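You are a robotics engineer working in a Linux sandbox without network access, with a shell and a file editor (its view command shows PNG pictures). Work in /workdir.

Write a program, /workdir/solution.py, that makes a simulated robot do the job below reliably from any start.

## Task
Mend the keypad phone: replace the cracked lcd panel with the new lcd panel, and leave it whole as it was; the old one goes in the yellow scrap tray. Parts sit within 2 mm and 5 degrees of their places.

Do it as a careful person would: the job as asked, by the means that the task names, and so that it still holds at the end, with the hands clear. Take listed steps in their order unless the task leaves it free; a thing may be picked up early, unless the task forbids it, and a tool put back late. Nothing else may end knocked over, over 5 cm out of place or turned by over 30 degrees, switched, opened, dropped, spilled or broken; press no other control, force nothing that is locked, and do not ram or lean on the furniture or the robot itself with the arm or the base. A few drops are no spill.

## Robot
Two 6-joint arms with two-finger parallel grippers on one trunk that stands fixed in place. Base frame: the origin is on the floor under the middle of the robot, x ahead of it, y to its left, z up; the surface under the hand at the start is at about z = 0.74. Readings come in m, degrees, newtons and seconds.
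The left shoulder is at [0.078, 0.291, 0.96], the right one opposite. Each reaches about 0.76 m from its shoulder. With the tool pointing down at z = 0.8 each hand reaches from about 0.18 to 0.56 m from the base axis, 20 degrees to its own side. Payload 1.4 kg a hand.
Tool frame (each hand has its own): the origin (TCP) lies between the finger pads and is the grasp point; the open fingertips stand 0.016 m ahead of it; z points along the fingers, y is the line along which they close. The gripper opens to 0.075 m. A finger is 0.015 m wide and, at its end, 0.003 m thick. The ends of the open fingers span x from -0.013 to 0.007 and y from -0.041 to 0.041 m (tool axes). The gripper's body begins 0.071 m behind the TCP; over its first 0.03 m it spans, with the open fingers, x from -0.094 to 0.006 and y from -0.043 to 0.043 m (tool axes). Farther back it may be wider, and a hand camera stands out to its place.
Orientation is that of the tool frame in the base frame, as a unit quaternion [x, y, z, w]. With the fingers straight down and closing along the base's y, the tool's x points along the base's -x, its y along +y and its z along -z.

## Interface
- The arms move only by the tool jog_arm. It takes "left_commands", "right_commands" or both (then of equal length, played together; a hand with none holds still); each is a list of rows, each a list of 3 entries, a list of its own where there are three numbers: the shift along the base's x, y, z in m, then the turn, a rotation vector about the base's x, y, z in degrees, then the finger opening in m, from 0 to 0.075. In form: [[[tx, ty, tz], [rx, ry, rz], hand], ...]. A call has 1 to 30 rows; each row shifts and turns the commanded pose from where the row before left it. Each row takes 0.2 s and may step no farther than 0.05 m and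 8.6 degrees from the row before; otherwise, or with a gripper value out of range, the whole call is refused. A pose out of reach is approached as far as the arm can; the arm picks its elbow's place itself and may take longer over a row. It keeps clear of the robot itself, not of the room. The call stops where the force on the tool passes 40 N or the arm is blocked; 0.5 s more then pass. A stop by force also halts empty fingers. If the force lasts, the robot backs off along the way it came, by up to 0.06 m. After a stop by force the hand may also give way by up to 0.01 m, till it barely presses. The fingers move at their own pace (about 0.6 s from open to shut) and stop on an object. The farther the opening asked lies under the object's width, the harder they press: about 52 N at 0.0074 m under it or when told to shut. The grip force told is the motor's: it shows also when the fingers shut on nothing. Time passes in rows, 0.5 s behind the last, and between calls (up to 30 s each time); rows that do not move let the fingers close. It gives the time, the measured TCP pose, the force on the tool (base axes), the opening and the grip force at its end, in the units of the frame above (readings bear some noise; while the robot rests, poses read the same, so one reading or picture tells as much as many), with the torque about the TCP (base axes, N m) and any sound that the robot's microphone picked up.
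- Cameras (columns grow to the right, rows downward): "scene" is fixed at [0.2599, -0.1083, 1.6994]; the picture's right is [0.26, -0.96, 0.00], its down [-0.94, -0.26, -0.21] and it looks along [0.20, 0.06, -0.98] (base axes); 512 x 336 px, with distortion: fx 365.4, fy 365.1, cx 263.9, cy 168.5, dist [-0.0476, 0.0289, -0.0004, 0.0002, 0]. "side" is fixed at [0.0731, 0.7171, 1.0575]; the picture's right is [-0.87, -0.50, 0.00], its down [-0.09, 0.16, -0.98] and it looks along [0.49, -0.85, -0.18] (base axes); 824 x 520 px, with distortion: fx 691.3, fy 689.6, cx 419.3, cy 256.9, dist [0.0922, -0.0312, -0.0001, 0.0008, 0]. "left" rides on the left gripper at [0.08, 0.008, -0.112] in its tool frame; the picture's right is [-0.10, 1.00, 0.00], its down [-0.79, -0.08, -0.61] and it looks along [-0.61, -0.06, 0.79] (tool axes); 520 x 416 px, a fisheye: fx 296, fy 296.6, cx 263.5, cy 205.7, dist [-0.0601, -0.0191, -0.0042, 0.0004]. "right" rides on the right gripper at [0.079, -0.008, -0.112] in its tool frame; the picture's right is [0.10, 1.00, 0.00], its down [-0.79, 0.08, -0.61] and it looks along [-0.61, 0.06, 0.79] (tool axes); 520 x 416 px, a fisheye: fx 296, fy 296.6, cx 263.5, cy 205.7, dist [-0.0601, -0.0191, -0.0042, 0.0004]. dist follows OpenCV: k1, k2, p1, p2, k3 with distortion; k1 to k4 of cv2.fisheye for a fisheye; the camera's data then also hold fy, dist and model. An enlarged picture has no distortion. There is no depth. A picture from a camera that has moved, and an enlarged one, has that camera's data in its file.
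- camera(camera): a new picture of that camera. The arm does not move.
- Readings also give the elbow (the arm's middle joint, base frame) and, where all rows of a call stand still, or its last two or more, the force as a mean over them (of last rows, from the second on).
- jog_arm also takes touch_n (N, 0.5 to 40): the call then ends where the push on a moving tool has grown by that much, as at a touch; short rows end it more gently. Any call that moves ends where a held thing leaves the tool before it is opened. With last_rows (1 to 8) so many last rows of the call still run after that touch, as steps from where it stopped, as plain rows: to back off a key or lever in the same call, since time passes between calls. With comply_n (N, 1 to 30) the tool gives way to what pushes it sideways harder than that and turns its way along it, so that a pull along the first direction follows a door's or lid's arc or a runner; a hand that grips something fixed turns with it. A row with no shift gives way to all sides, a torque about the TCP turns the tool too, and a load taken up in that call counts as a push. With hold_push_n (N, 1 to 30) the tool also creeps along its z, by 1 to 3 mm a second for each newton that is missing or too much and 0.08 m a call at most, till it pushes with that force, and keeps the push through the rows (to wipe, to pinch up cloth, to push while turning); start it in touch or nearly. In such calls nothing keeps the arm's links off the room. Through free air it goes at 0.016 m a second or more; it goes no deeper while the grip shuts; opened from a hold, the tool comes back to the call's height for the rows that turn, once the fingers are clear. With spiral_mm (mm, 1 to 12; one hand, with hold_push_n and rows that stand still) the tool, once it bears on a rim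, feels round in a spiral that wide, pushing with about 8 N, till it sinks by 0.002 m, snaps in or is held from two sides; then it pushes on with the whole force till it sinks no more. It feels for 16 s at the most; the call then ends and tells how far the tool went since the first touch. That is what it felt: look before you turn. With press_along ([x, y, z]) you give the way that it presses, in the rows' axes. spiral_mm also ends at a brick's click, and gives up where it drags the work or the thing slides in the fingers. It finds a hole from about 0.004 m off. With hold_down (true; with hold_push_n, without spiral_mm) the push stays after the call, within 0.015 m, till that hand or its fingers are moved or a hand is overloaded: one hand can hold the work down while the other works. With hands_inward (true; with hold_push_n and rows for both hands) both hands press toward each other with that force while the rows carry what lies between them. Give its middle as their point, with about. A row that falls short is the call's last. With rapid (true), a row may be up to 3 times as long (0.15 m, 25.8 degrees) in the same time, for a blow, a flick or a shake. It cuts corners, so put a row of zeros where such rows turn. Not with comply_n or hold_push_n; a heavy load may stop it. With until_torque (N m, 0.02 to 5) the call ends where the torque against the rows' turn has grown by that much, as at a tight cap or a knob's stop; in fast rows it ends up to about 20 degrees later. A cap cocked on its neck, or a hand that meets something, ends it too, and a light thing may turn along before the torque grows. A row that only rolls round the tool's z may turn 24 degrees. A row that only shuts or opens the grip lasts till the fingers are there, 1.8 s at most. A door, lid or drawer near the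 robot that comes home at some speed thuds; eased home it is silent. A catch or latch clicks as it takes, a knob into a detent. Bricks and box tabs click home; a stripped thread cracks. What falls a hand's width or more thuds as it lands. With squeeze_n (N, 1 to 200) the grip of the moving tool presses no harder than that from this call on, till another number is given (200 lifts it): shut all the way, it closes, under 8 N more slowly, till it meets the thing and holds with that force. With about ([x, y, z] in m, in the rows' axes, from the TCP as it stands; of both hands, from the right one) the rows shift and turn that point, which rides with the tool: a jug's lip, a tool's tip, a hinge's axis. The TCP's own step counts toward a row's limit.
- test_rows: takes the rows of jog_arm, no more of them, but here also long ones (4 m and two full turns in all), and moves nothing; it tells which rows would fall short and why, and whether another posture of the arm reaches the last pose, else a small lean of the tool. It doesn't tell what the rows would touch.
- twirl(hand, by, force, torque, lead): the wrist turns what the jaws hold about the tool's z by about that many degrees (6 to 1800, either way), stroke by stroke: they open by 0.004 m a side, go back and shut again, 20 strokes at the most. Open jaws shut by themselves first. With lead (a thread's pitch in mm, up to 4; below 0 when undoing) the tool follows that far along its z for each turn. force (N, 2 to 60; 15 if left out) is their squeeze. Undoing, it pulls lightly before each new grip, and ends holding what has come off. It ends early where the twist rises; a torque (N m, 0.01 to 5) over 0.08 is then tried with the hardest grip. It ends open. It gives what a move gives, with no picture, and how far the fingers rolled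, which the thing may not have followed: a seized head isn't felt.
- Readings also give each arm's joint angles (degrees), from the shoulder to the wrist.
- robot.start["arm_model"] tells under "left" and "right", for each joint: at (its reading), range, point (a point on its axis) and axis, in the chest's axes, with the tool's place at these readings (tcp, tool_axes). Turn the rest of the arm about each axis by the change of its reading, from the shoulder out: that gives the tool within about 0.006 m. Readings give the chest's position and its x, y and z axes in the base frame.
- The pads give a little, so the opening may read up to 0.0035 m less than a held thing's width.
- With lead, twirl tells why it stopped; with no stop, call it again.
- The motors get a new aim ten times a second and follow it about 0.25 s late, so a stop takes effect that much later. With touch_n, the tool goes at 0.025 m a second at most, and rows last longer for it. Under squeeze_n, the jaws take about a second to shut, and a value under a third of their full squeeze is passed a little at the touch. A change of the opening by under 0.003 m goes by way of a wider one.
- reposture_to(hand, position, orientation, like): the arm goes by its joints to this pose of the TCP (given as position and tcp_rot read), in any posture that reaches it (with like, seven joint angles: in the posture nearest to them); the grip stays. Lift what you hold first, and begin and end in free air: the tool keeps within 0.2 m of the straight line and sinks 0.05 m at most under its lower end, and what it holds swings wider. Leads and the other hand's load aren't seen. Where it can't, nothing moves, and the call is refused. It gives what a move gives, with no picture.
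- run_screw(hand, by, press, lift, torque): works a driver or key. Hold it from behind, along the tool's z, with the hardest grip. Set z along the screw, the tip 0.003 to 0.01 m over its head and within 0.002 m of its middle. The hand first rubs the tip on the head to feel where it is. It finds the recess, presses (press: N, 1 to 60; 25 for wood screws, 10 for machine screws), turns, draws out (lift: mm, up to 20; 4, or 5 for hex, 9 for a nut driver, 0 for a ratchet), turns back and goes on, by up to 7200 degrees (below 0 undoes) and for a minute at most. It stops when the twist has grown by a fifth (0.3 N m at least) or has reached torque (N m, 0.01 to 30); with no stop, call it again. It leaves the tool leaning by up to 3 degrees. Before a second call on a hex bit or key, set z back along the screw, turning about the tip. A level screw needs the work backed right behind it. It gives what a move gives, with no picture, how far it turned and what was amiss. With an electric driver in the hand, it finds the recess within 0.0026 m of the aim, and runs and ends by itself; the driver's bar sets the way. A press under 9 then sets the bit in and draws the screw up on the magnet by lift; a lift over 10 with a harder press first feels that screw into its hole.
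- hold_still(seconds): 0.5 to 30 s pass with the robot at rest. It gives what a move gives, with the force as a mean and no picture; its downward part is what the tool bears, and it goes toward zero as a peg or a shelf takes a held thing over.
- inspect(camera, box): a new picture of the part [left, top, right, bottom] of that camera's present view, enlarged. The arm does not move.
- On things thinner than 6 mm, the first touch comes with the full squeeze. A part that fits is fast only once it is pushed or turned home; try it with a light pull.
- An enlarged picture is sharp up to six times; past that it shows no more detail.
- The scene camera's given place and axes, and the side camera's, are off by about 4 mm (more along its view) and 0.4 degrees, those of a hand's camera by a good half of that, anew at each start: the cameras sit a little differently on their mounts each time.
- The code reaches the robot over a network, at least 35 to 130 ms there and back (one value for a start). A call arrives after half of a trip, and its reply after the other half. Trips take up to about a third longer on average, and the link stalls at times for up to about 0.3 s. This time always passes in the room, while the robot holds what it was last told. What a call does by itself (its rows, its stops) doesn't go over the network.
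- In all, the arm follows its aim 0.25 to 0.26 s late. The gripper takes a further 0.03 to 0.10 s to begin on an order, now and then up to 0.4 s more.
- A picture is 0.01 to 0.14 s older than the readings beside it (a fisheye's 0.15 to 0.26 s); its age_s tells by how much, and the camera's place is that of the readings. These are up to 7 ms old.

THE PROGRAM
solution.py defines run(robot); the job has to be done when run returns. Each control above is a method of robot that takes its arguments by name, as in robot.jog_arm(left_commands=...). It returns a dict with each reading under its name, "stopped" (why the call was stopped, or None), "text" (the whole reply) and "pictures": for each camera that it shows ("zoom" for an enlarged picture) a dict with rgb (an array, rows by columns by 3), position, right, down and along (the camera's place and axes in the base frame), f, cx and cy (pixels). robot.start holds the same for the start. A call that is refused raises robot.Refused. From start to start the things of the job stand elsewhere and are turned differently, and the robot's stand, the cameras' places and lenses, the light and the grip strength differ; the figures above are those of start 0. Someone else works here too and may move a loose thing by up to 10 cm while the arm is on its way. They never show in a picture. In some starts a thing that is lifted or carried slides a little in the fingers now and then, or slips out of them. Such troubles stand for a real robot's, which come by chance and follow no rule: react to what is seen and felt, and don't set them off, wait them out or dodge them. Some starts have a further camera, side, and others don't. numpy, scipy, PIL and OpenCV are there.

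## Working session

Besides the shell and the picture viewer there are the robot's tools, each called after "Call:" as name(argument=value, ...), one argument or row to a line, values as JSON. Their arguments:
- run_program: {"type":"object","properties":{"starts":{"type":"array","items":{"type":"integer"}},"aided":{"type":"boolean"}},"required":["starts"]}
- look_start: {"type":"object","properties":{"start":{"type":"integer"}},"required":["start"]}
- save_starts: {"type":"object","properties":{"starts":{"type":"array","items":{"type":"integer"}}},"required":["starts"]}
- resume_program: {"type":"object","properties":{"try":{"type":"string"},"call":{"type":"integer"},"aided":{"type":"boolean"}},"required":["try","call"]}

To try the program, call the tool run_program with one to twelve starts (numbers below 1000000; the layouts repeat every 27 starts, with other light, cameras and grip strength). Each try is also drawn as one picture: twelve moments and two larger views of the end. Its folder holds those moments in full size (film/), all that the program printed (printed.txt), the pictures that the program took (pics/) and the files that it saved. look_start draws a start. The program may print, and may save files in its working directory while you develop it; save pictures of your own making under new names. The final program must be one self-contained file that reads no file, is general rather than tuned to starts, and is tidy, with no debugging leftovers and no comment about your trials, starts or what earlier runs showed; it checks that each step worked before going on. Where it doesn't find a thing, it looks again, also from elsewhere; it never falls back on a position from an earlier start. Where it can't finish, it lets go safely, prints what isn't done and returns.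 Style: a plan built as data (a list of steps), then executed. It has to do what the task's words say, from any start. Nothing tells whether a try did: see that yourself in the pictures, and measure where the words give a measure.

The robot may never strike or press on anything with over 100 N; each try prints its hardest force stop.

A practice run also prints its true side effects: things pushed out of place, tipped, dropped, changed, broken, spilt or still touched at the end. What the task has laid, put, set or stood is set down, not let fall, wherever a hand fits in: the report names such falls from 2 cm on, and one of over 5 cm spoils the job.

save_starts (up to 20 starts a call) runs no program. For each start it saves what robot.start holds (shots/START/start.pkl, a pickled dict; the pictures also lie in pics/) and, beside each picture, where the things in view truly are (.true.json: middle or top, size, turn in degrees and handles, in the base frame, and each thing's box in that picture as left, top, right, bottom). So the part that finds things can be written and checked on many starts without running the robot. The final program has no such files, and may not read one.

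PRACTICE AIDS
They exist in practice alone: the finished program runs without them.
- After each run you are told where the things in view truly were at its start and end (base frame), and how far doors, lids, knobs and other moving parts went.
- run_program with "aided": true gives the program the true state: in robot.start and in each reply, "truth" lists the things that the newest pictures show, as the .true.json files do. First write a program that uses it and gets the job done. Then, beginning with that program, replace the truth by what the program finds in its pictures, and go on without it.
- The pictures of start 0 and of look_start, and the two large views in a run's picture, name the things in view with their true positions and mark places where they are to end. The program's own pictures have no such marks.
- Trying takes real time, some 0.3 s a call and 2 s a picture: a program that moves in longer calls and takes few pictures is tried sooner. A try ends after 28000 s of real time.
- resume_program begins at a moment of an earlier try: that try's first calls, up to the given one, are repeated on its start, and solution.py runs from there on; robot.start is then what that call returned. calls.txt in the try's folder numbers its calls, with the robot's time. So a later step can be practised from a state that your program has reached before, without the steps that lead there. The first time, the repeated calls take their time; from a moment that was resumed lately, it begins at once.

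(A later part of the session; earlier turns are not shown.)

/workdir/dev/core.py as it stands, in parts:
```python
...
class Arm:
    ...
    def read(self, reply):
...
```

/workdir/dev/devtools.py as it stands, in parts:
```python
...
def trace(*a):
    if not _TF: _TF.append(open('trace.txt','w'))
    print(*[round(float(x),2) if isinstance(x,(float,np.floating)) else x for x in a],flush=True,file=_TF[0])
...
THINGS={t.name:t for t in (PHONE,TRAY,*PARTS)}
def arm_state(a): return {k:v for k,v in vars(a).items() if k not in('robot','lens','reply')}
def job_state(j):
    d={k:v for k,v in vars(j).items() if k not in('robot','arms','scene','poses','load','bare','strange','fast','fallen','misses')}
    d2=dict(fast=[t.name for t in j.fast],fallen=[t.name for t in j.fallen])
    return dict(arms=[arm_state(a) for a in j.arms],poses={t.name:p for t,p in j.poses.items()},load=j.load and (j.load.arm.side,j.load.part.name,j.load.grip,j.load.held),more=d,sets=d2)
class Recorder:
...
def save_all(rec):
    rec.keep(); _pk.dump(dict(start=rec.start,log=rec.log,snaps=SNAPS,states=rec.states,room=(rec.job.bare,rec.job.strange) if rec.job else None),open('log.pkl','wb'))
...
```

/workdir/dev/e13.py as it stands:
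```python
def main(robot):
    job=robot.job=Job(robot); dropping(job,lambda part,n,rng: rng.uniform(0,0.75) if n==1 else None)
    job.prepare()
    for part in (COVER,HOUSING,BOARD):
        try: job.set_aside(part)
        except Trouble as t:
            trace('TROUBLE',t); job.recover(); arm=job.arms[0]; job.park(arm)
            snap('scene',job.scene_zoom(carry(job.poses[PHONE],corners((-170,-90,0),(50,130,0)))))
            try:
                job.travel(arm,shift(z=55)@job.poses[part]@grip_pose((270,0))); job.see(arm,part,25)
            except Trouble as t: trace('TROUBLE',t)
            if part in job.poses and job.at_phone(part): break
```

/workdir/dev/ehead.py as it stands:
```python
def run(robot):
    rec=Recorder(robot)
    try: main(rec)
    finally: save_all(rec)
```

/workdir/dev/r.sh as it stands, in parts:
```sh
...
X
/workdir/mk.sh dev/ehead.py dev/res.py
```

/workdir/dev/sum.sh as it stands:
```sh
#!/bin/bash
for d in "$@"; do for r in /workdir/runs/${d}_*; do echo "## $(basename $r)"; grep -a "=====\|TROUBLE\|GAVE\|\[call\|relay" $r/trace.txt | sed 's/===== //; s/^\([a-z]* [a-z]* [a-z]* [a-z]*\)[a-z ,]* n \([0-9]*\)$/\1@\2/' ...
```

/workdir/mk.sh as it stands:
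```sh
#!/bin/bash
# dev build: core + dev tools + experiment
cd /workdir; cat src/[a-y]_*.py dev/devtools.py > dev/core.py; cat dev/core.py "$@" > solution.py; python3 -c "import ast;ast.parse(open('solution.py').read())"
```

Call:
run_program(
  starts=[0,2,4,7,10,13,14,22],
)

```text
start 0: the program crashed; ended at 0 s after 0 calls; force stops 0; side effects: none; picture: runs/034_start0/film.png
truly, at the start (base frame, m): new lcd panel middle [0.549, -0.059, 0.742], turned -57.0 degrees; front housing middle [0.53, 0.092, 0.768], turned -90.0 degrees; rear housing middle [0.53, 0.092, 0.772], turned -90.0 degrees; red back cover middle [0.53, 0.092, 0.777], turned -90.0 degrees; scrap tray top [0.396, 0.026, 0.744], turned 2.0 degrees; yellow scrap tray middle [0.396, 0.026, 0.752], turned 2.0 degrees; purple cell middle [0.455, -0.233, 0.772], turned 98.0 degrees; purple cell middle [0.505, -0.233, 0.772], turned -90.0 degrees; purple cell middle [0.455, -0.283, 0.772], turned 145.0 degrees; purple cell middle [0.505, -0.283, 0.772], turned -43.0 degrees; purple cell middle [0.455, -0.333, 0.772], turned -168.0 degrees; purple cell middle [0.505, -0.333, 0.772], turned 4.0 degrees; purple cell middle [0.455, -0.383, 0.772], turned -121.0 degrees; purple cell middle [0.505, -0.383, 0.772], turned 51.0 degrees; blue control board middle [0.59, -0.308, 0.755], turned -92.0 degrees
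truly, at the end (base frame, m): new lcd panel middle [0.549, -0.059, 0.742], turned -57.0 degrees; front housing middle [0.53, 0.092, 0.768], turned -90.0 degrees; rear housing middle [0.53, 0.092, 0.772], turned -90.0 degrees; red back cover middle [0.53, 0.092, 0.777], turned -90.0 degrees; scrap tray top [0.396, 0.026, 0.744], turned 2.0 degrees; yellow scrap tray middle [0.396, 0.026, 0.752], turned 2.0 degrees; purple cell middle [0.455, -0.233, 0.772], turned 98.0 degrees; purple cell middle [0.505, -0.233, 0.772], turned -90.0 degrees; purple cell middle [0.455, -0.283, 0.772], turned 145.0 degrees; purple cell middle [0.505, -0.283, 0.772], turned -43.0 degrees; purple cell middle [0.455, -0.333, 0.772], turned -168.0 degrees; purple cell middle [0.505, -0.333, 0.772], turned 4.0 degrees; purple cell middle [0.455, -0.383, 0.772], turned -121.0 degrees; purple cell middle [0.505, -0.383, 0.772], turned 51.0 degrees; blue control board middle [0.59, -0.308, 0.755], turned -92.0 degrees
Traceback (most recent call last):
  File "solution.py", line 1492, in run
    try: main(rec)
         ~~~~^^^^^
  File "solution.py", line 1496, in main
    job.prepare()
    ~~~~~~~~~~~^^
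  File "solution.py", line 1319, in prepare
    self.park(arm)
    ~~~~~~~~~^^^^^
  File "solution.py", line 956, in park
    arm.go(arm.raised(arm.tip, FREE_Z), pointing(arm.shoulder * (1, 1, 0) + (135, 160 * side, BENCH_Z + 200), 180 + 45 * side, 0), pace=40)
    ~~~~~~^^^^^^^^^^^^^^^^^^^^^^^^^^^^^^^^^^^^^^^^^^^^^^^^^^^^^^^^^^^^^^^^^^^^^^^^^^^^^^^^^^^^^^^^^^^^^^^^^^^^^^^^^^^^^^^^^^^^^^^^^^^^^^^^^
  File "solution.py", line 590, in go
    self.play([*aims, aims[-1], path[-1] + self.bias])
    ~~~~~~~~~^^^^^^^^^^^^^^^^^^^^^^^^^^^^^^^^^^^^^^^^^
  File "solution.py", line 555, in play
    self.read(self.robot.jog_arm(**{self.side + "_commands": rows[first:first + 30]}, rapid=True, **options))
              ~~~~~~~~~~~~~~~~~~^^^^^^^^^^^^^^^^^^^^^^^^^^^^^^^^^^^^^^^^^^^^^^^^^^^^^^^^^^^^^^^^^^^^^^^^^^^^
  File "solution.py", line 1443, in f
    s.keep()
    ~~~~~~^^
  File "solution.py", line 1440, in keep
    if s.job: s.states[s.n]=_pk.dumps(job_state(s.job))
                            ~~~~~~~~~^^^^^^^^^^^^^^^^^^
AttributeError: Can't get local object 'dropping.<locals>.trav'

During handling of the above exception, another exception occurred:

Traceback (most recent call last):
  File "solution.py", line 1493, in run
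    finally: save_all(rec)
             ~~~~~~~~^^^^^
  File "solution.py", line 1453, in save_all
    rec.keep(); _pk.dump(dict(start=rec.start,log=rec.log,snaps=SNAPS,states=rec.states,room=(rec.job.bare,rec.job.strange) if rec.job else None),open('log.pkl','wb'))
    ~~~~~~~~^^
  File "solution.py", line 1440, in keep
    if s.job: s.states[s.n]=_pk.dumps(job_state(s.job))
                            ~~~~~~~~~^^^^^^^^^^^^^^^^^^
AttributeError: Can't get local object 'dropping.<locals>.trav'

start 2: the program crashed; ended at 0 s after 0 calls; force stops 0; side effects: none; picture: runs/034_start2/film.png
truly, at the start (base frame, m): new lcd panel middle [0.456, -0.069, 0.742], turned -82.0 degrees; front housing middle [0.53, 0.142, 0.768], turned -90.0 degrees; rear housing middle [0.53, 0.142, 0.772], turned -90.0 degrees; red back cover middle [0.53, 0.142, 0.777], turned -90.0 degrees; scrap tray top [0.584, -0.059, 0.744], turned -77.0 degrees; purple cell middle [0.455, -0.183, 0.772], turned 98.0 degrees; purple cell middle [0.455, -0.233, 0.772], turned 145.0 degrees; purple cell middle [0.505, -0.183, 0.772], turned -90.0 degrees; purple cell middle [0.455, -0.283, 0.772], turned -168.0 degrees; purple cell middle [0.505, -0.233, 0.772], turned -43.0 degrees; purple cell middle [0.505, -0.283, 0.772], turned 4.0 degrees; purple cell middle [0.455, -0.333, 0.772], turned -121.0 degrees; yellow scrap tray middle [0.584, -0.059, 0.752], turned -77.0 degrees; purple cell middle [0.505, -0.333, 0.772], turned 51.0 degrees; blue control board middle [0.59, -0.258, 0.755], turned -92.0 degrees
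truly, at the end (base frame, m): new lcd panel middle [0.456, -0.069, 0.742], turned -82.0 degrees; front housing middle [0.53, 0.142, 0.768], turned -90.0 degrees; rear housing middle [0.53, 0.142, 0.772], turned -90.0 degrees; red back cover middle [0.53, 0.142, 0.777], turned -90.0 degrees; scrap tray top [0.584, -0.059, 0.744], turned -77.0 degrees; purple cell middle [0.455, -0.183, 0.772], turned 98.0 degrees; purple cell middle [0.455, -0.233, 0.772], turned 145.0 degrees; purple cell middle [0.505, -0.183, 0.772], turned -90.0 degrees; purple cell middle [0.455, -0.283, 0.772], turned -168.0 degrees; purple cell middle [0.505, -0.233, 0.772], turned -43.0 degrees; purple cell middle [0.505, -0.283, 0.772], turned 4.0 degrees; purple cell middle [0.455, -0.333, 0.772], turned -121.0 degrees; yellow scrap tray middle [0.584, -0.059, 0.752], turned -77.0 degrees; purple cell middle [0.505, -0.333, 0.772], turned 51.0 degrees; blue control board middle [0.59, -0.258, 0.755], turned -92.0 degrees
Traceback (most recent call last):
  File "solution.py", line 1492, in run
    try: main(rec)
         ~~~~^^^^^
  File "solution.py", line 1496, in main
    job.prepare()
    ~~~~~~~~~~~^^
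  File "solution.py", line 1319, in prepare
    self.park(arm)
    ~~~~~~~~~^^^^^
  File "solution.py", line 956, in park
    arm.go(arm.raised(arm.tip, FREE_Z), pointing(arm.shoulder * (1, 1, 0) + (135, 160 * side, BENCH_Z + 200), 180 + 45 * side, 0), pace=40)
    ~~~~~~^^^^^^^^^^^^^^^^^^^^^^^^^^^^^^^^^^^^^^^^^^^^^^^^^^^^^^^^^^^^^^^^^^^^^^^^^^^^^^^^^^^^^^^^^^^^^^^^^^^^^^^^^^^^^^^^^^^^^^^^^^^^^^^^^
  File "solution.py", line 590, in go
    self.play([*aims, aims[-1], path[-1] + self.bias])
    ~~~~~~~~~^^^^^^^^^^^^^^^^^^^^^^^^^^^^^^^^^^^^^^^^^
  File "solution.py", line 555, in play
    self.read(self.robot.jog_arm(**{self.side + "_commands": rows[first:first + 30]}, rapid=True, **options))
              ~~~~~~~~~~~~~~~~~~^^^^^^^^^^^^^^^^^^^^^^^^^^^^^^^^^^^^^^^^^^^^^^^^^^^^^^^^^^^^^^^^^^^^^^^^^^^^
  File "solution.py", line 1443, in f
    s.keep()
    ~~~~~~^^
  File "solution.py", line 1440, in keep
    if s.job: s.states[s.n]=_pk.dumps(job_state(s.job))
                            ~~~~~~~~~^^^^^^^^^^^^^^^^^^
AttributeError: Can't get local object 'dropping.<locals>.trav'

During handling of the above exception, another exception occurred:

Traceback (most recent call last):
  File "solution.py", line 1493, in run
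    finally: save_all(rec)
             ~~~~~~~~^^^^^
  File "solution.py", line 1453, in save_all
    rec.keep(); _pk.dump(dict(start=rec.start,log=rec.log,snaps=SNAPS,states=rec.states,room=(rec.job.bare,rec.job.strange) if rec.job else None),open('log.pkl','wb'))
    ~~~~~~~~^^
  File "solution.py", line 1440, in keep
    if s.job: s.states[s.n]=_pk.dumps(job_state(s.job))
                            ~~~~~~~~~^^^^^^^^^^^^^^^^^^
AttributeError: Can't get local object 'dropping.<locals>.trav'

start 4: the program crashed; ended at 0 s after 0 calls; force stops 0; side effects: none; picture: runs/034_start4/film.png
truly, at the start (base frame, m): new lcd panel middle [0.48, -0.13, 0.742], turned -124.0 degrees; front housing middle [0.53, 0.092, 0.768], turned -90.0 degrees; rear housing middle [0.53, 0.092, 0.772], turned -90.0 degrees; red back cover middle [0.53, 0.092, 0.777], turned -90.0 degrees; scrap tray top [0.606, -0.06, 0.744], turned -74.0 degrees; purple cell middle [0.455, -0.233, 0.772], turned 98.0 degrees; purple cell middle [0.455, -0.283, 0.772], turned 145.0 degrees; purple cell middle [0.505, -0.233, 0.772], turned -90.0 degrees; purple cell middle [0.505, -0.283, 0.772], turned -43.0 degrees; purple cell middle [0.455, -0.333, 0.772], turned -168.0 degrees; purple cell middle [0.505, -0.333, 0.772], turned 4.0 degrees; purple cell middle [0.455, -0.383, 0.772], turned -121.0 degrees; purple cell middle [0.505, -0.383, 0.772], turned 51.0 degrees; yellow scrap tray middle [0.606, -0.06, 0.752], turned -74.0 degrees; blue control board middle [0.59, -0.308, 0.755], turned -92.0 degrees
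truly, at the end (base frame, m): new lcd panel middle [0.48, -0.13, 0.742], turned -124.0 degrees; front housing middle [0.53, 0.092, 0.768], turned -90.0 degrees; rear housing middle [0.53, 0.092, 0.772], turned -90.0 degrees; red back cover middle [0.53, 0.092, 0.777], turned -90.0 degrees; scrap tray top [0.606, -0.06, 0.744], turned -74.0 degrees; purple cell middle [0.455, -0.233, 0.772], turned 98.0 degrees; purple cell middle [0.455, -0.283, 0.772], turned 145.0 degrees; purple cell middle [0.505, -0.233, 0.772], turned -90.0 degrees; purple cell middle [0.505, -0.283, 0.772], turned -43.0 degrees; purple cell middle [0.455, -0.333, 0.772], turned -168.0 degrees; purple cell middle [0.505, -0.333, 0.772], turned 4.0 degrees; purple cell middle [0.455, -0.383, 0.772], turned -121.0 degrees; purple cell middle [0.505, -0.383, 0.772], turned 51.0 degrees; yellow scrap tray middle [0.606, -0.06, 0.752], turned -74.0 degrees; blue control board middle [0.59, -0.308, 0.755], turned -92.0 degrees
Traceback (most recent call last):
  File "solution.py", line 1492, in run
    try: main(rec)
         ~~~~^^^^^
  File "solution.py", line 1496, in main
    job.prepare()
    ~~~~~~~~~~~^^
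  File "solution.py", line 1319, in prepare
    self.park(arm)
    ~~~~~~~~~^^^^^
  File "solution.py", line 956, in park
    arm.go(arm.raised(arm.tip, FREE_Z), pointing(arm.shoulder * (1, 1, 0) + (135, 160 * side, BENCH_Z + 200), 180 + 45 * side, 0), pace=40)
    ~~~~~~^^^^^^^^^^^^^^^^^^^^^^^^^^^^^^^^^^^^^^^^^^^^^^^^^^^^^^^^^^^^^^^^^^^^^^^^^^^^^^^^^^^^^^^^^^^^^^^^^^^^^^^^^^^^^^^^^^^^^^^^^^^^^^^^^
  File "solution.py", line 590, in go
    self.play([*aims, aims[-1], path[-1] + self.bias])
    ~~~~~~~~~^^^^^^^^^^^^^^^^^^^^^^^^^^^^^^^^^^^^^^^^^
  File "solution.py", line 555, in play
    self.read(self.robot.jog_arm(**{self.side + "_commands": rows[first:first + 30]}, rapid=True, **options))
              ~~~~~~~~~~~~~~~~~~^^^^^^^^^^^^^^^^^^^^^^^^^^^^^^^^^^^^^^^^^^^^^^^^^^^^^^^^^^^^^^^^^^^^^^^^^^^^
  File "solution.py", line 1443, in f
    s.keep()
    ~~~~~~^^
  File "solution.py", line 1440, in keep
    if s.job: s.states[s.n]=_pk.dumps(job_state(s.job))
                            ~~~~~~~~~^^^^^^^^^^^^^^^^^^
AttributeError: Can't get local object 'dropping.<locals>.trav'

During handling of the above exception, another exception occurred:

Traceback (most recent call last):
  File "solution.py", line 1493, in run
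    finally: save_all(rec)
             ~~~~~~~~^^^^^
  File "solution.py", line 1453, in save_all
    rec.keep(); _pk.dump(dict(start=rec.start,log=rec.log,snaps=SNAPS,states=rec.states,room=(rec.job.bare,rec.job.strange) if rec.job else None),open('log.pkl','wb'))
    ~~~~~~~~^^
  File "solution.py", line 1440, in keep
    if s.job: s.states[s.n]=_pk.dumps(job_state(s.job))
                            ~~~~~~~~~^^^^^^^^^^^^^^^^^^
AttributeError: Can't get local object 'dropping.<locals>.trav'

start 7: the program crashed; ended at 0 s after 0 calls; force stops 0; side effects: none; picture: runs/034_start7/film.png
truly, at the start (base frame, m): new lcd panel middle [0.449, -0.165, 0.742], turned -117.0 degrees; front housing middle [0.53, 0.042, 0.768], turned -90.0 degrees; rear housing middle [0.53, 0.042, 0.772], turned -90.0 degrees; red back cover middle [0.53, 0.042, 0.777], turned -90.0 degrees; scrap tray top [0.575, -0.15, 0.744], turned -133.0 degrees; purple cell middle [0.455, -0.283, 0.772], turned 98.0 degrees; purple cell middle [0.455, -0.333, 0.772], turned 145.0 degrees; purple cell middle [0.505, -0.283, 0.772], turned -90.0 degrees; purple cell middle [0.505, -0.333, 0.772], turned -43.0 degrees; purple cell middle [0.455, -0.383, 0.772], turned -168.0 degrees; yellow scrap tray middle [0.575, -0.15, 0.752], turned -133.0 degrees; purple cell middle [0.505, -0.383, 0.772], turned 4.0 degrees; purple cell middle [0.455, -0.433, 0.772], turned -121.0 degrees; purple cell middle [0.505, -0.433, 0.772], turned 51.0 degrees; blue control board middle [0.59, -0.358, 0.755], turned -92.0 degrees
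truly, at the end (base frame, m): new lcd panel middle [0.449, -0.165, 0.742], turned -117.0 degrees; front housing middle [0.53, 0.042, 0.768], turned -90.0 degrees; rear housing middle [0.53, 0.042, 0.772], turned -90.0 degrees; red back cover middle [0.53, 0.042, 0.777], turned -90.0 degrees; scrap tray top [0.575, -0.15, 0.744], turned -133.0 degrees; purple cell middle [0.455, -0.283, 0.772], turned 98.0 degrees; purple cell middle [0.455, -0.333, 0.772], turned 145.0 degrees; purple cell middle [0.505, -0.283, 0.772], turned -90.0 degrees; purple cell middle [0.505, -0.333, 0.772], turned -43.0 degrees; purple cell middle [0.455, -0.383, 0.772], turned -168.0 degrees; yellow scrap tray middle [0.575, -0.15, 0.752], turned -133.0 degrees; purple cell middle [0.505, -0.383, 0.772], turned 4.0 degrees; purple cell middle [0.455, -0.433, 0.772], turned -121.0 degrees; purple cell middle [0.505, -0.433, 0.772], turned 51.0 degrees; blue control board middle [0.59, -0.358, 0.755], turned -92.0 degrees
Traceback (most recent call last):
  File "solution.py", line 1492, in run
    try: main(rec)
         ~~~~^^^^^
  File "solution.py", line 1496, in main
    job.prepare()
    ~~~~~~~~~~~^^
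  File "solution.py", line 1319, in prepare
    self.park(arm)
    ~~~~~~~~~^^^^^
  File "solution.py", line 956, in park
    arm.go(arm.raised(arm.tip, FREE_Z), pointing(arm.shoulder * (1, 1, 0) + (135, 160 * side, BENCH_Z + 200), 180 + 45 * side, 0), pace=40)
    ~~~~~~^^^^^^^^^^^^^^^^^^^^^^^^^^^^^^^^^^^^^^^^^^^^^^^^^^^^^^^^^^^^^^^^^^^^^^^^^^^^^^^^^^^^^^^^^^^^^^^^^^^^^^^^^^^^^^^^^^^^^^^^^^^^^^^^^
  File "solution.py", line 590, in go
    self.play([*aims, aims[-1], path[-1] + self.bias])
    ~~~~~~~~~^^^^^^^^^^^^^^^^^^^^^^^^^^^^^^^^^^^^^^^^^
  File "solution.py", line 555, in play
    self.read(self.robot.jog_arm(**{self.side + "_commands": rows[first:first + 30]}, rapid=True, **options))
              ~~~~~~~~~~~~~~~~~~^^^^^^^^^^^^^^^^^^^^^^^^^^^^^^^^^^^^^^^^^^^^^^^^^^^^^^^^^^^^^^^^^^^^^^^^^^^^
  File "solution.py", line 1443, in f
    s.keep()
    ~~~~~~^^
  File "solution.py", line 1440, in keep
    if s.job: s.states[s.n]=_pk.dumps(job_state(s.job))
                            ~~~~~~~~~^^^^^^^^^^^^^^^^^^
AttributeError: Can't get local object 'dropping.<locals>.trav'

During handling of the above exception, another exception occurred:

Traceback (most recent call last):
  File "solution.py", line 1493, in run
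    finally: save_all(rec)
             ~~~~~~~~^^^^^
  File "solution.py", line 1453, in save_all
    rec.keep(); _pk.dump(dict(start=rec.start,log=rec.log,snaps=SNAPS,states=rec.states,room=(rec.job.bare,rec.job.strange) if rec.job else None),open('log.pkl','wb'))
    ~~~~~~~~^^
  File "solution.py", line 1440, in keep
    if s.job: s.states[s.n]=_pk.dumps(job_state(s.job))
                            ~~~~~~~~~^^^^^^^^^^^^^^^^^^
AttributeError: Can't get local object 'dropping.<locals>.trav'

start 10: the program crashed; ended at 0 s after 0 calls; force stops 0; side effects: none; picture: runs/034_start10/film.png
truly, at the start (base frame, m): new lcd panel middle [0.397, -0.042, 0.742], turned -91.0 degrees; front housing middle [0.53, 0.042, 0.768], turned -90.0 degrees; rear housing middle [0.53, 0.042, 0.772], turned -90.0 degrees; red back cover middle [0.53, 0.042, 0.777], turned -90.0 degrees; scrap tray top [0.606, -0.113, 0.744], turned -152.0 degrees; purple cell middle [0.455, -0.283, 0.772], turned 98.0 degrees; purple cell middle [0.455, -0.333, 0.772], turned 145.0 degrees; purple cell middle [0.505, -0.283, 0.772], turned -90.0 degrees; purple cell middle [0.505, -0.333, 0.772], turned -43.0 degrees; purple cell middle [0.455, -0.383, 0.772], turned -168.0 degrees; purple cell middle [0.505, -0.383, 0.772], turned 4.0 degrees; purple cell middle [0.455, -0.433, 0.772], turned -121.0 degrees; yellow scrap tray middle [0.606, -0.113, 0.752], turned -152.0 degrees; purple cell middle [0.505, -0.433, 0.772], turned 51.0 degrees; blue control board middle [0.59, -0.358, 0.755], turned -92.0 degrees; grey top plate middle [0.68, -0.358, 0.752], turned -88.0 degrees
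truly, at the end (base frame, m): new lcd panel middle [0.397, -0.042, 0.742], turned -91.0 degrees; front housing middle [0.53, 0.042, 0.768], turned -90.0 degrees; rear housing middle [0.53, 0.042, 0.772], turned -90.0 degrees; red back cover middle [0.53, 0.042, 0.777], turned -90.0 degrees; scrap tray top [0.606, -0.113, 0.744], turned -152.0 degrees; purple cell middle [0.455, -0.283, 0.772], turned 98.0 degrees; purple cell middle [0.455, -0.333, 0.772], turned 145.0 degrees; purple cell middle [0.505, -0.283, 0.772], turned -90.0 degrees; purple cell middle [0.505, -0.333, 0.772], turned -43.0 degrees; purple cell middle [0.455, -0.383, 0.772], turned -168.0 degrees; purple cell middle [0.505, -0.383, 0.772], turned 4.0 degrees; purple cell middle [0.455, -0.433, 0.772], turned -121.0 degrees; yellow scrap tray middle [0.606, -0.113, 0.752], turned -152.0 degrees; purple cell middle [0.505, -0.433, 0.772], turned 51.0 degrees; blue control board middle [0.59, -0.358, 0.755], turned -92.0 degrees; grey top plate middle [0.68, -0.358, 0.752], turned -88.0 degrees
Traceback (most recent call last):
  File "solution.py", line 1492, in run
    try: main(rec)
         ~~~~^^^^^
  File "solution.py", line 1496, in main
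    job.prepare()
    ~~~~~~~~~~~^^
  File "solution.py", line 1319, in prepare
    self.park(arm)
    ~~~~~~~~~^^^^^
  File "solution.py", line 956, in park
    arm.go(arm.raised(arm.tip, FREE_Z), pointing(arm.shoulder * (1, 1, 0) + (135, 160 * side, BENCH_Z + 200), 180 + 45 * side, 0), pace=40)
    ~~~~~~^^^^^^^^^^^^^^^^^^^^^^^^^^^^^^^^^^^^^^^^^^^^^^^^^^^^^^^^^^^^^^^^^^^^^^^^^^^^^^^^^^^^^^^^^^^^^^^^^^^^^^^^^^^^^^^^^^^^^^^^^^^^^^^^^
  File "solution.py", line 590, in go
    self.play([*aims, aims[-1], path[-1] + self.bias])
    ~~~~~~~~~^^^^^^^^^^^^^^^^^^^^^^^^^^^^^^^^^^^^^^^^^
  File "solution.py", line 555, in play
    self.read(self.robot.jog_arm(**{self.side + "_commands": rows[first:first + 30]}, rapid=True, **options))
              ~~~~~~~~~~~~~~~~~~^^^^^^^^^^^^^^^^^^^^^^^^^^^^^^^^^^^^^^^^^^^^^^^^^^^^^^^^^^^^^^^^^^^^^^^^^^^^
  File "solution.py", line 1443, in f
    s.keep()
    ~~~~~~^^
  File "solution.py", line 1440, in keep
    if s.job: s.states[s.n]=_pk.dumps(job_state(s.job))
                            ~~~~~~~~~^^^^^^^^^^^^^^^^^^
AttributeError: Can't get local object 'dropping.<locals>.trav'

During handling of the above exception, another exception occurred:

Traceback (most recent call last):
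  File "solution.py", line 1493, in run
    finally: save_all(rec)
             ~~~~~~~~^^^^^
  File "solution.py", line 1453, in save_all
    rec.keep(); _pk.dump(dict(start=rec.start,log=rec.log,snaps=SNAPS,states=rec.states,room=(rec.job.bare,rec.job.strange) if rec.job else None),open('log.pkl','wb'))
    ~~~~~~~~^^
  File "solution.py", line 1440, in keep
    if s.job: s.states[s.n]=_pk.dumps(job_state(s.job))
                            ~~~~~~~~~^^^^^^^^^^^^^^^^^^
AttributeError: Can't get local object 'dropping.<locals>.trav'

start 13: the program crashed; ended at 0 s after 0 calls; force stops 0; side effects: none; picture: runs/034_start13/film.png
truly, at the start (base frame, m): new lcd panel middle [0.506, -0.023, 0.742], turned -77.0 degrees; front housing middle [0.53, 0.142, 0.768], turned -90.0 degrees; rear housing middle [0.53, 0.142, 0.772], turned -90.0 degrees; red back cover middle [0.53, 0.142, 0.777], turned -90.0 degrees; scrap tray top [0.624, -0.035, 0.744], turned -63.0 degrees; purple cell middle [0.455, -0.183, 0.772], turned 98.0 degrees; purple cell middle [0.455, -0.233, 0.772], turned 145.0 degrees; purple cell middle [0.505, -0.183, 0.772], turned -90.0 degrees; purple cell middle [0.455, -0.283, 0.772], turned -168.0 degrees; purple cell middle [0.505, -0.233, 0.772], turned -43.0 degrees; purple cell middle [0.505, -0.283, 0.772], turned 4.0 degrees; purple cell middle [0.455, -0.333, 0.772], turned -121.0 degrees; purple cell middle [0.505, -0.333, 0.772], turned 51.0 degrees; yellow scrap tray middle [0.624, -0.035, 0.752], turned -63.0 degrees
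truly, at the end (base frame, m): new lcd panel middle [0.506, -0.023, 0.742], turned -77.0 degrees; front housing middle [0.53, 0.142, 0.768], turned -90.0 degrees; rear housing middle [0.53, 0.142, 0.772], turned -90.0 degrees; red back cover middle [0.53, 0.142, 0.777], turned -90.0 degrees; scrap tray top [0.624, -0.035, 0.744], turned -63.0 degrees; purple cell middle [0.455, -0.183, 0.772], turned 98.0 degrees; purple cell middle [0.455, -0.233, 0.772], turned 145.0 degrees; purple cell middle [0.505, -0.183, 0.772], turned -90.0 degrees; purple cell middle [0.455, -0.283, 0.772], turned -168.0 degrees; purple cell middle [0.505, -0.233, 0.772], turned -43.0 degrees; purple cell middle [0.505, -0.283, 0.772], turned 4.0 degrees; purple cell middle [0.455, -0.333, 0.772], turned -121.0 degrees; purple cell middle [0.505, -0.333, 0.772], turned 51.0 degrees; yellow scrap tray middle [0.624, -0.035, 0.752], turned -63.0 degrees
Traceback (most recent call last):
  File "solution.py", line 1492, in run
    try: main(rec)
         ~~~~^^^^^
  File "solution.py", line 1496, in main
    job.prepare()
    ~~~~~~~~~~~^^
  File "solution.py", line 1319, in prepare
    self.park(arm)
    ~~~~~~~~~^^^^^
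  File "solution.py", line 956, in park
    arm.go(arm.raised(arm.tip, FREE_Z), pointing(arm.shoulder * (1, 1, 0) + (135, 160 * side, BENCH_Z + 200), 180 + 45 * side, 0), pace=40)
    ~~~~~~^^^^^^^^^^^^^^^^^^^^^^^^^^^^^^^^^^^^^^^^^^^^^^^^^^^^^^^^^^^^^^^^^^^^^^^^^^^^^^^^^^^^^^^^^^^^^^^^^^^^^^^^^^^^^^^^^^^^^^^^^^^^^^^^^
  File "solution.py", line 590, in go
    self.play([*aims, aims[-1], path[-1] + self.bias])
    ~~~~~~~~~^^^^^^^^^^^^^^^^^^^^^^^^^^^^^^^^^^^^^^^^^
  File "solution.py", line 555, in play
    self.read(self.robot.jog_arm(**{self.side + "_commands": rows[first:first + 30]}, rapid=True, **options))
              ~~~~~~~~~~~~~~~~~~^^^^^^^^^^^^^^^^^^^^^^^^^^^^^^^^^^^^^^^^^^^^^^^^^^^^^^^^^^^^^^^^^^^^^^^^^^^^
  File "solution.py", line 1443, in f
    s.keep()
    ~~~~~~^^
  File "solution.py", line 1440, in keep
    if s.job: s.states[s.n]=_pk.dumps(job_state(s.job))
                            ~~~~~~~~~^^^^^^^^^^^^^^^^^^
AttributeError: Can't get local object 'dropping.<locals>.trav'

During handling of the above exception, another exception occurred:

Traceback (most recent call last):
  File "solution.py", line 1493, in run
    finally: save_all(rec)
             ~~~~~~~~^^^^^
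  File "solution.py", line 1453, in save_all
    rec.keep(); _pk.dump(dict(start=rec.start,log=rec.log,snaps=SNAPS,states=rec.states,room=(rec.job.bare,rec.job.strange) if rec.job else None),open('log.pkl','wb'))
    ~~~~~~~~^^
  File "solution.py", line 1440, in keep
    if s.job: s.states[s.n]=_pk.dumps(job_state(s.job))
                            ~~~~~~~~~^^^^^^^^^^^^^^^^^^
AttributeError: Can't get local object 'dropping.<locals>.trav'

start 14: the program crashed; ended at 0 s after 0 calls; force stops 0; side effects: none; picture: runs/034_start14/film.png
truly, at the start (base frame, m): new lcd panel middle [0.448, -0.047, 0.742], turned -57.0 degrees; front housing middle [0.53, 0.042, 0.768], turned -90.0 degrees; rear housing middle [0.53, 0.042, 0.772], turned -90.0 degrees; red back cover middle [0.53, 0.042, 0.777], turned -90.0 degrees; scrap tray top [0.575, -0.107, 0.744], turned -96.0 degrees; purple cell middle [0.455, -0.283, 0.772], turned 98.0 degrees; purple cell middle [0.505, -0.283, 0.772], turned -90.0 degrees; purple cell middle [0.455, -0.333, 0.772], turned 145.0 degrees; purple cell middle [0.505, -0.333, 0.772], turned -43.0 degrees; yellow scrap tray middle [0.575, -0.107, 0.752], turned -96.0 degrees; purple cell middle [0.455, -0.383, 0.772], turned -168.0 degrees; purple cell middle [0.505, -0.383, 0.772], turned 4.0 degrees; purple cell middle [0.455, -0.433, 0.772], turned -121.0 degrees; purple cell middle [0.505, -0.433, 0.772], turned 51.0 degrees; blue control board middle [0.59, -0.358, 0.755], turned -92.0 degrees
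truly, at the end (base frame, m): new lcd panel middle [0.448, -0.047, 0.742], turned -57.0 degrees; front housing middle [0.53, 0.042, 0.768], turned -90.0 degrees; rear housing middle [0.53, 0.042, 0.772], turned -90.0 degrees; red back cover middle [0.53, 0.042, 0.777], turned -90.0 degrees; scrap tray top [0.575, -0.107, 0.744], turned -96.0 degrees; purple cell middle [0.455, -0.283, 0.772], turned 98.0 degrees; purple cell middle [0.505, -0.283, 0.772], turned -90.0 degrees; purple cell middle [0.455, -0.333, 0.772], turned 145.0 degrees; purple cell middle [0.505, -0.333, 0.772], turned -43.0 degrees; yellow scrap tray middle [0.575, -0.107, 0.752], turned -96.0 degrees; purple cell middle [0.455, -0.383, 0.772], turned -168.0 degrees; purple cell middle [0.505, -0.383, 0.772], turned 4.0 degrees; purple cell middle [0.455, -0.433, 0.772], turned -121.0 degrees; purple cell middle [0.505, -0.433, 0.772], turned 51.0 degrees; blue control board middle [0.59, -0.358, 0.755], turned -92.0 degrees
Traceback (most recent call last):
  File "solution.py", line 1492, in run
    try: main(rec)
         ~~~~^^^^^
  File "solution.py", line 1496, in main
    job.prepare()
    ~~~~~~~~~~~^^
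  File "solution.py", line 1319, in prepare
    self.park(arm)
    ~~~~~~~~~^^^^^
  File "solution.py", line 956, in park
    arm.go(arm.raised(arm.tip, FREE_Z), pointing(arm.shoulder * (1, 1, 0) + (135, 160 * side, BENCH_Z + 200), 180 + 45 * side, 0), pace=40)
    ~~~~~~^^^^^^^^^^^^^^^^^^^^^^^^^^^^^^^^^^^^^^^^^^^^^^^^^^^^^^^^^^^^^^^^^^^^^^^^^^^^^^^^^^^^^^^^^^^^^^^^^^^^^^^^^^^^^^^^^^^^^^^^^^^^^^^^^
  File "solution.py", line 590, in go
    self.play([*aims, aims[-1], path[-1] + self.bias])
    ~~~~~~~~~^^^^^^^^^^^^^^^^^^^^^^^^^^^^^^^^^^^^^^^^^
  File "solution.py", line 555, in play
    self.read(self.robot.jog_arm(**{self.side + "_commands": rows[first:first + 30]}, rapid=True, **options))
              ~~~~~~~~~~~~~~~~~~^^^^^^^^^^^^^^^^^^^^^^^^^^^^^^^^^^^^^^^^^^^^^^^^^^^^^^^^^^^^^^^^^^^^^^^^^^^^
  File "solution.py", line 1443, in f
    s.keep()
    ~~~~~~^^
  File "solution.py", line 1440, in keep
    if s.job: s.states[s.n]=_pk.dumps(job_state(s.job))
                            ~~~~~~~~~^^^^^^^^^^^^^^^^^^
AttributeError: Can't get local object 'dropping.<locals>.trav'

During handling of the above exception, another exception occurred:

Traceback (most recent call last):
  File "solution.py", line 1493, in run
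    finally: save_all(rec)
             ~~~~~~~~^^^^^
  File "solution.py", line 1453, in save_all
    rec.keep(); _pk.dump(dict(start=rec.start,log=rec.log,snaps=SNAPS,states=rec.states,room=(rec.job.bare,rec.job.strange) if rec.job else None),open('log.pkl','wb'))
    ~~~~~~~~^^
  File "solution.py", line 1440, in keep
    if s.job: s.states[s.n]=_pk.dumps(job_state(s.job))
                            ~~~~~~~~~^^^^^^^^^^^^^^^^^^
AttributeError: Can't get local object 'dropping.<locals>.trav'

start 22: the program crashed; ended at 0 s after 0 calls; force stops 0; side effects: none; picture: runs/034_start22/film.png
truly, at the start (base frame, m): new lcd panel middle [0.534, -0.025, 0.742], turned -53.0 degrees; front housing middle [0.53, 0.142, 0.768], turned -90.0 degrees; rear housing middle [0.53, 0.142, 0.772], turned -90.0 degrees; red back cover middle [0.53, 0.142, 0.777], turned -90.0 degrees; scrap tray top [0.387, 0.174, 0.744], turned -116.0 degrees; yellow scrap tray middle [0.387, 0.174, 0.752], turned -116.0 degrees; purple cell middle [0.455, -0.183, 0.772], turned 98.0 degrees; purple cell middle [0.455, -0.233, 0.772], turned 145.0 degrees; purple cell middle [0.505, -0.183, 0.772], turned -90.0 degrees; purple cell middle [0.455, -0.283, 0.772], turned -168.0 degrees; purple cell middle [0.505, -0.233, 0.772], turned -43.0 degrees; purple cell middle [0.505, -0.283, 0.772], turned 4.0 degrees; purple cell middle [0.455, -0.333, 0.772], turned -121.0 degrees; purple cell middle [0.505, -0.333, 0.772], turned 51.0 degrees; blue control board middle [0.59, -0.258, 0.755], turned -92.0 degrees
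truly, at the end (base frame, m): new lcd panel middle [0.534, -0.025, 0.742], turned -53.0 degrees; front housing middle [0.53, 0.142, 0.768], turned -90.0 degrees; rear housing middle [0.53, 0.142, 0.772], turned -90.0 degrees; red back cover middle [0.53, 0.142, 0.777], turned -90.0 degrees; scrap tray top [0.387, 0.174, 0.744], turned -116.0 degrees; yellow scrap tray middle [0.387, 0.174, 0.752], turned -116.0 degrees; purple cell middle [0.455, -0.183, 0.772], turned 98.0 degrees; purple cell middle [0.455, -0.233, 0.772], turned 145.0 degrees; purple cell middle [0.505, -0.183, 0.772], turned -90.0 degrees; purple cell middle [0.455, -0.283, 0.772], turned -168.0 degrees; purple cell middle [0.505, -0.233, 0.772], turned -43.0 degrees; purple cell middle [0.505, -0.283, 0.772], turned 4.0 degrees; purple cell middle [0.455, -0.333, 0.772], turned -121.0 degrees; purple cell middle [0.505, -0.333, 0.772], turned 51.0 degrees; blue control board middle [0.59, -0.258, 0.755], turned -92.0 degrees
Traceback (most recent call last):
  File "solution.py", line 1492, in run
    try: main(rec)
         ~~~~^^^^^
  File "solution.py", line 1496, in main
    job.prepare()
    ~~~~~~~~~~~^^
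  File "solution.py", line 1319, in prepare
    self.park(arm)
    ~~~~~~~~~^^^^^
  File "solution.py", line 956, in park
    arm.go(arm.raised(arm.tip, FREE_Z), pointing(arm.shoulder * (1, 1, 0) + (135, 160 * side, BENCH_Z + 200), 180 + 45 * side, 0), pace=40)
    ~~~~~~^^^^^^^^^^^^^^^^^^^^^^^^^^^^^^^^^^^^^^^^^^^^^^^^^^^^^^^^^^^^^^^^^^^^^^^^^^^^^^^^^^^^^^^^^^^^^^^^^^^^^^^^^^^^^^^^^^^^^^^^^^^^^^^^^
  File "solution.py", line 590, in go
    self.play([*aims, aims[-1], path[-1] + self.bias])
    ~~~~~~~~~^^^^^^^^^^^^^^^^^^^^^^^^^^^^^^^^^^^^^^^^^
  File "solution.py", line 555, in play
    self.read(self.robot.jog_arm(**{self.side + "_commands": rows[first:first + 30]}, rapid=True, **options))
              ~~~~~~~~~~~~~~~~~~^^^^^^^^^^^^^^^^^^^^^^^^^^^^^^^^^^^^^^^^^^^^^^^^^^^^^^^^^^^^^^^^^^^^^^^^^^^^
  File "solution.py", line 1443, in f
    s.keep()
    ~~~~~~^^
  File "solution.py", line 1440, in keep
    if s.job: s.states[s.n]=_pk.dumps(job_state(s.job))
                            ~~~~~~~~~^^^^^^^^^^^^^^^^^^
AttributeError: Can't get local object 'dropping.<locals>.trav'

During handling of the above exception, another exception occurred:

Traceback (most recent call last):
  File "solution.py", line 1493, in run
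    finally: save_all(rec)
             ~~~~~~~~^^^^^
  File "solution.py", line 1453, in save_all
    rec.keep(); _pk.dump(dict(start=rec.start,log=rec.log,snaps=SNAPS,states=rec.states,room=(rec.job.bare,rec.job.strange) if rec.job else None),open('log.pkl','wb'))
    ~~~~~~~~^^
  File "solution.py", line 1440, in keep
    if s.job: s.states[s.n]=_pk.dumps(job_state(s.job))
                            ~~~~~~~~~^^^^^^^^^^^^^^^^^^
AttributeError: Can't get local object 'dropping.<locals>.trav'
```

```bash
cd /workdir/dev; python3 - <<'X'
s=open('devtools.py').read()
s=s.replace("if k not in('robot','lens','reply')}","if k not in('robot','lens','reply','play')}").replace("'fallen','misses')}","'fallen','misses','travel')}")
open('devtools.py','w').write(s)
open('ehead.py','w').write('''def run(robot):
    import traceback
    rec=Recorder(robot)
    try: main(rec)
    except Exception as e: trace('CRASH',traceback.format_exc()); print('CRASH',repr(e)[:200])
    save_all(rec)
''')
X
sed -i 's/\\|relay"/\\|CRASH\\|DROPPED"/' sum.sh; cd ..; ./mk.sh dev/ehead.py dev/e13.py
```

```text
(no output)
```

Call:
run_program(
  starts=[2],
)

```text
start 2: the program ran to its end; ended at 133 s after 82 calls; force stops 0; side effects: none; picture: runs/035_start2/film.png
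truly, at the start (base frame, m): new lcd panel middle [0.456, -0.069, 0.742], turned -82.0 degrees; front housing middle [0.53, 0.142, 0.768], turned -90.0 degrees; rear housing middle [0.53, 0.142, 0.772], turned -90.0 degrees; red back cover middle [0.53, 0.142, 0.777], turned -90.0 degrees; scrap tray top [0.584, -0.059, 0.744], turned -77.0 degrees; purple cell middle [0.455, -0.183, 0.772], turned 98.0 degrees; purple cell middle [0.455, -0.233, 0.772], turned 145.0 degrees; purple cell middle [0.505, -0.183, 0.772], turned -90.0 degrees; purple cell middle [0.455, -0.283, 0.772], turned -168.0 degrees; purple cell middle [0.505, -0.233, 0.772], turned -43.0 degrees; purple cell middle [0.505, -0.283, 0.772], turned 4.0 degrees; purple cell middle [0.455, -0.333, 0.772], turned -121.0 degrees; yellow scrap tray middle [0.584, -0.059, 0.752], turned -77.0 degrees; purple cell middle [0.505, -0.333, 0.772], turned 51.0 degrees; blue control board middle [0.59, -0.258, 0.755], turned -92.0 degrees
truly, at the end (base frame, m): new lcd panel middle [0.456, -0.069, 0.742], turned -82.0 degrees; green main board middle [0.528, 0.143, 0.773], turned -90.0 degrees; tiny loudspeaker middle [0.527, 0.105, 0.774], turned -90.0 degrees; camera module middle [0.527, 0.124, 0.775], turned -90.0 degrees; white flat battery middle [0.471, 0.183, 0.754], turned -91.0 degrees; front housing middle [0.53, 0.142, 0.768], turned -90.0 degrees; rear housing middle [0.47, 0.164, 0.751], turned -91.0 degrees; red back cover middle [0.458, 0.173, 0.743], turned -90.0 degrees; scrap tray top [0.584, -0.059, 0.744], turned -77.0 degrees; yellow scrap tray middle [0.584, -0.059, 0.752], turned -77.0 degrees; leaflet middle [0.797, 0.138, 0.873], turned -95.0 degrees; purple cell middle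 [0.505, -0.183, 0.772], turned -90.0 degrees; purple cell middle [0.455, -0.183, 0.772], turned 98.0 degrees; purple cell middle [0.455, -0.333, 0.772], turned -121.0 degrees; purple cell middle [0.455, -0.283, 0.772], turned -168.0 degrees; purple cell middle [0.505, -0.233, 0.772], turned -43.0 degrees
```

```bash
cd /workdir; ls; wc -l src/*.py; ls runs | tail -20; cat mk.sh
```

```text
dev
dump.py
mk.sh
mont.py
pics
runs
shots
solution.py
src
start0
v
   87 src/a_geom.py
  256 src/b_vision.py
   63 src/c_shapes.py
  282 src/d_arm.py
   92 src/e_bench.py
   76 src/f_parts.py
  564 src/g_job.py
 1420 total
032_start11
032_start12
032_start15
032_start21
032_start3
032_start5
032_start6
032_start7
032_start8
032_start9
033_start21
034_start0
034_start10
034_start13
034_start14
034_start2
034_start22
034_start4
034_start7
035_start2
#!/bin/bash
# dev build: core + dev tools + experiment
cd /workdir; cat src/[a-y]_*.py dev/devtools.py > dev/core.py; cat dev/core.py "$@" > solution.py; python3 -c "import ast;ast.parse(open('solution.py').read())"
```

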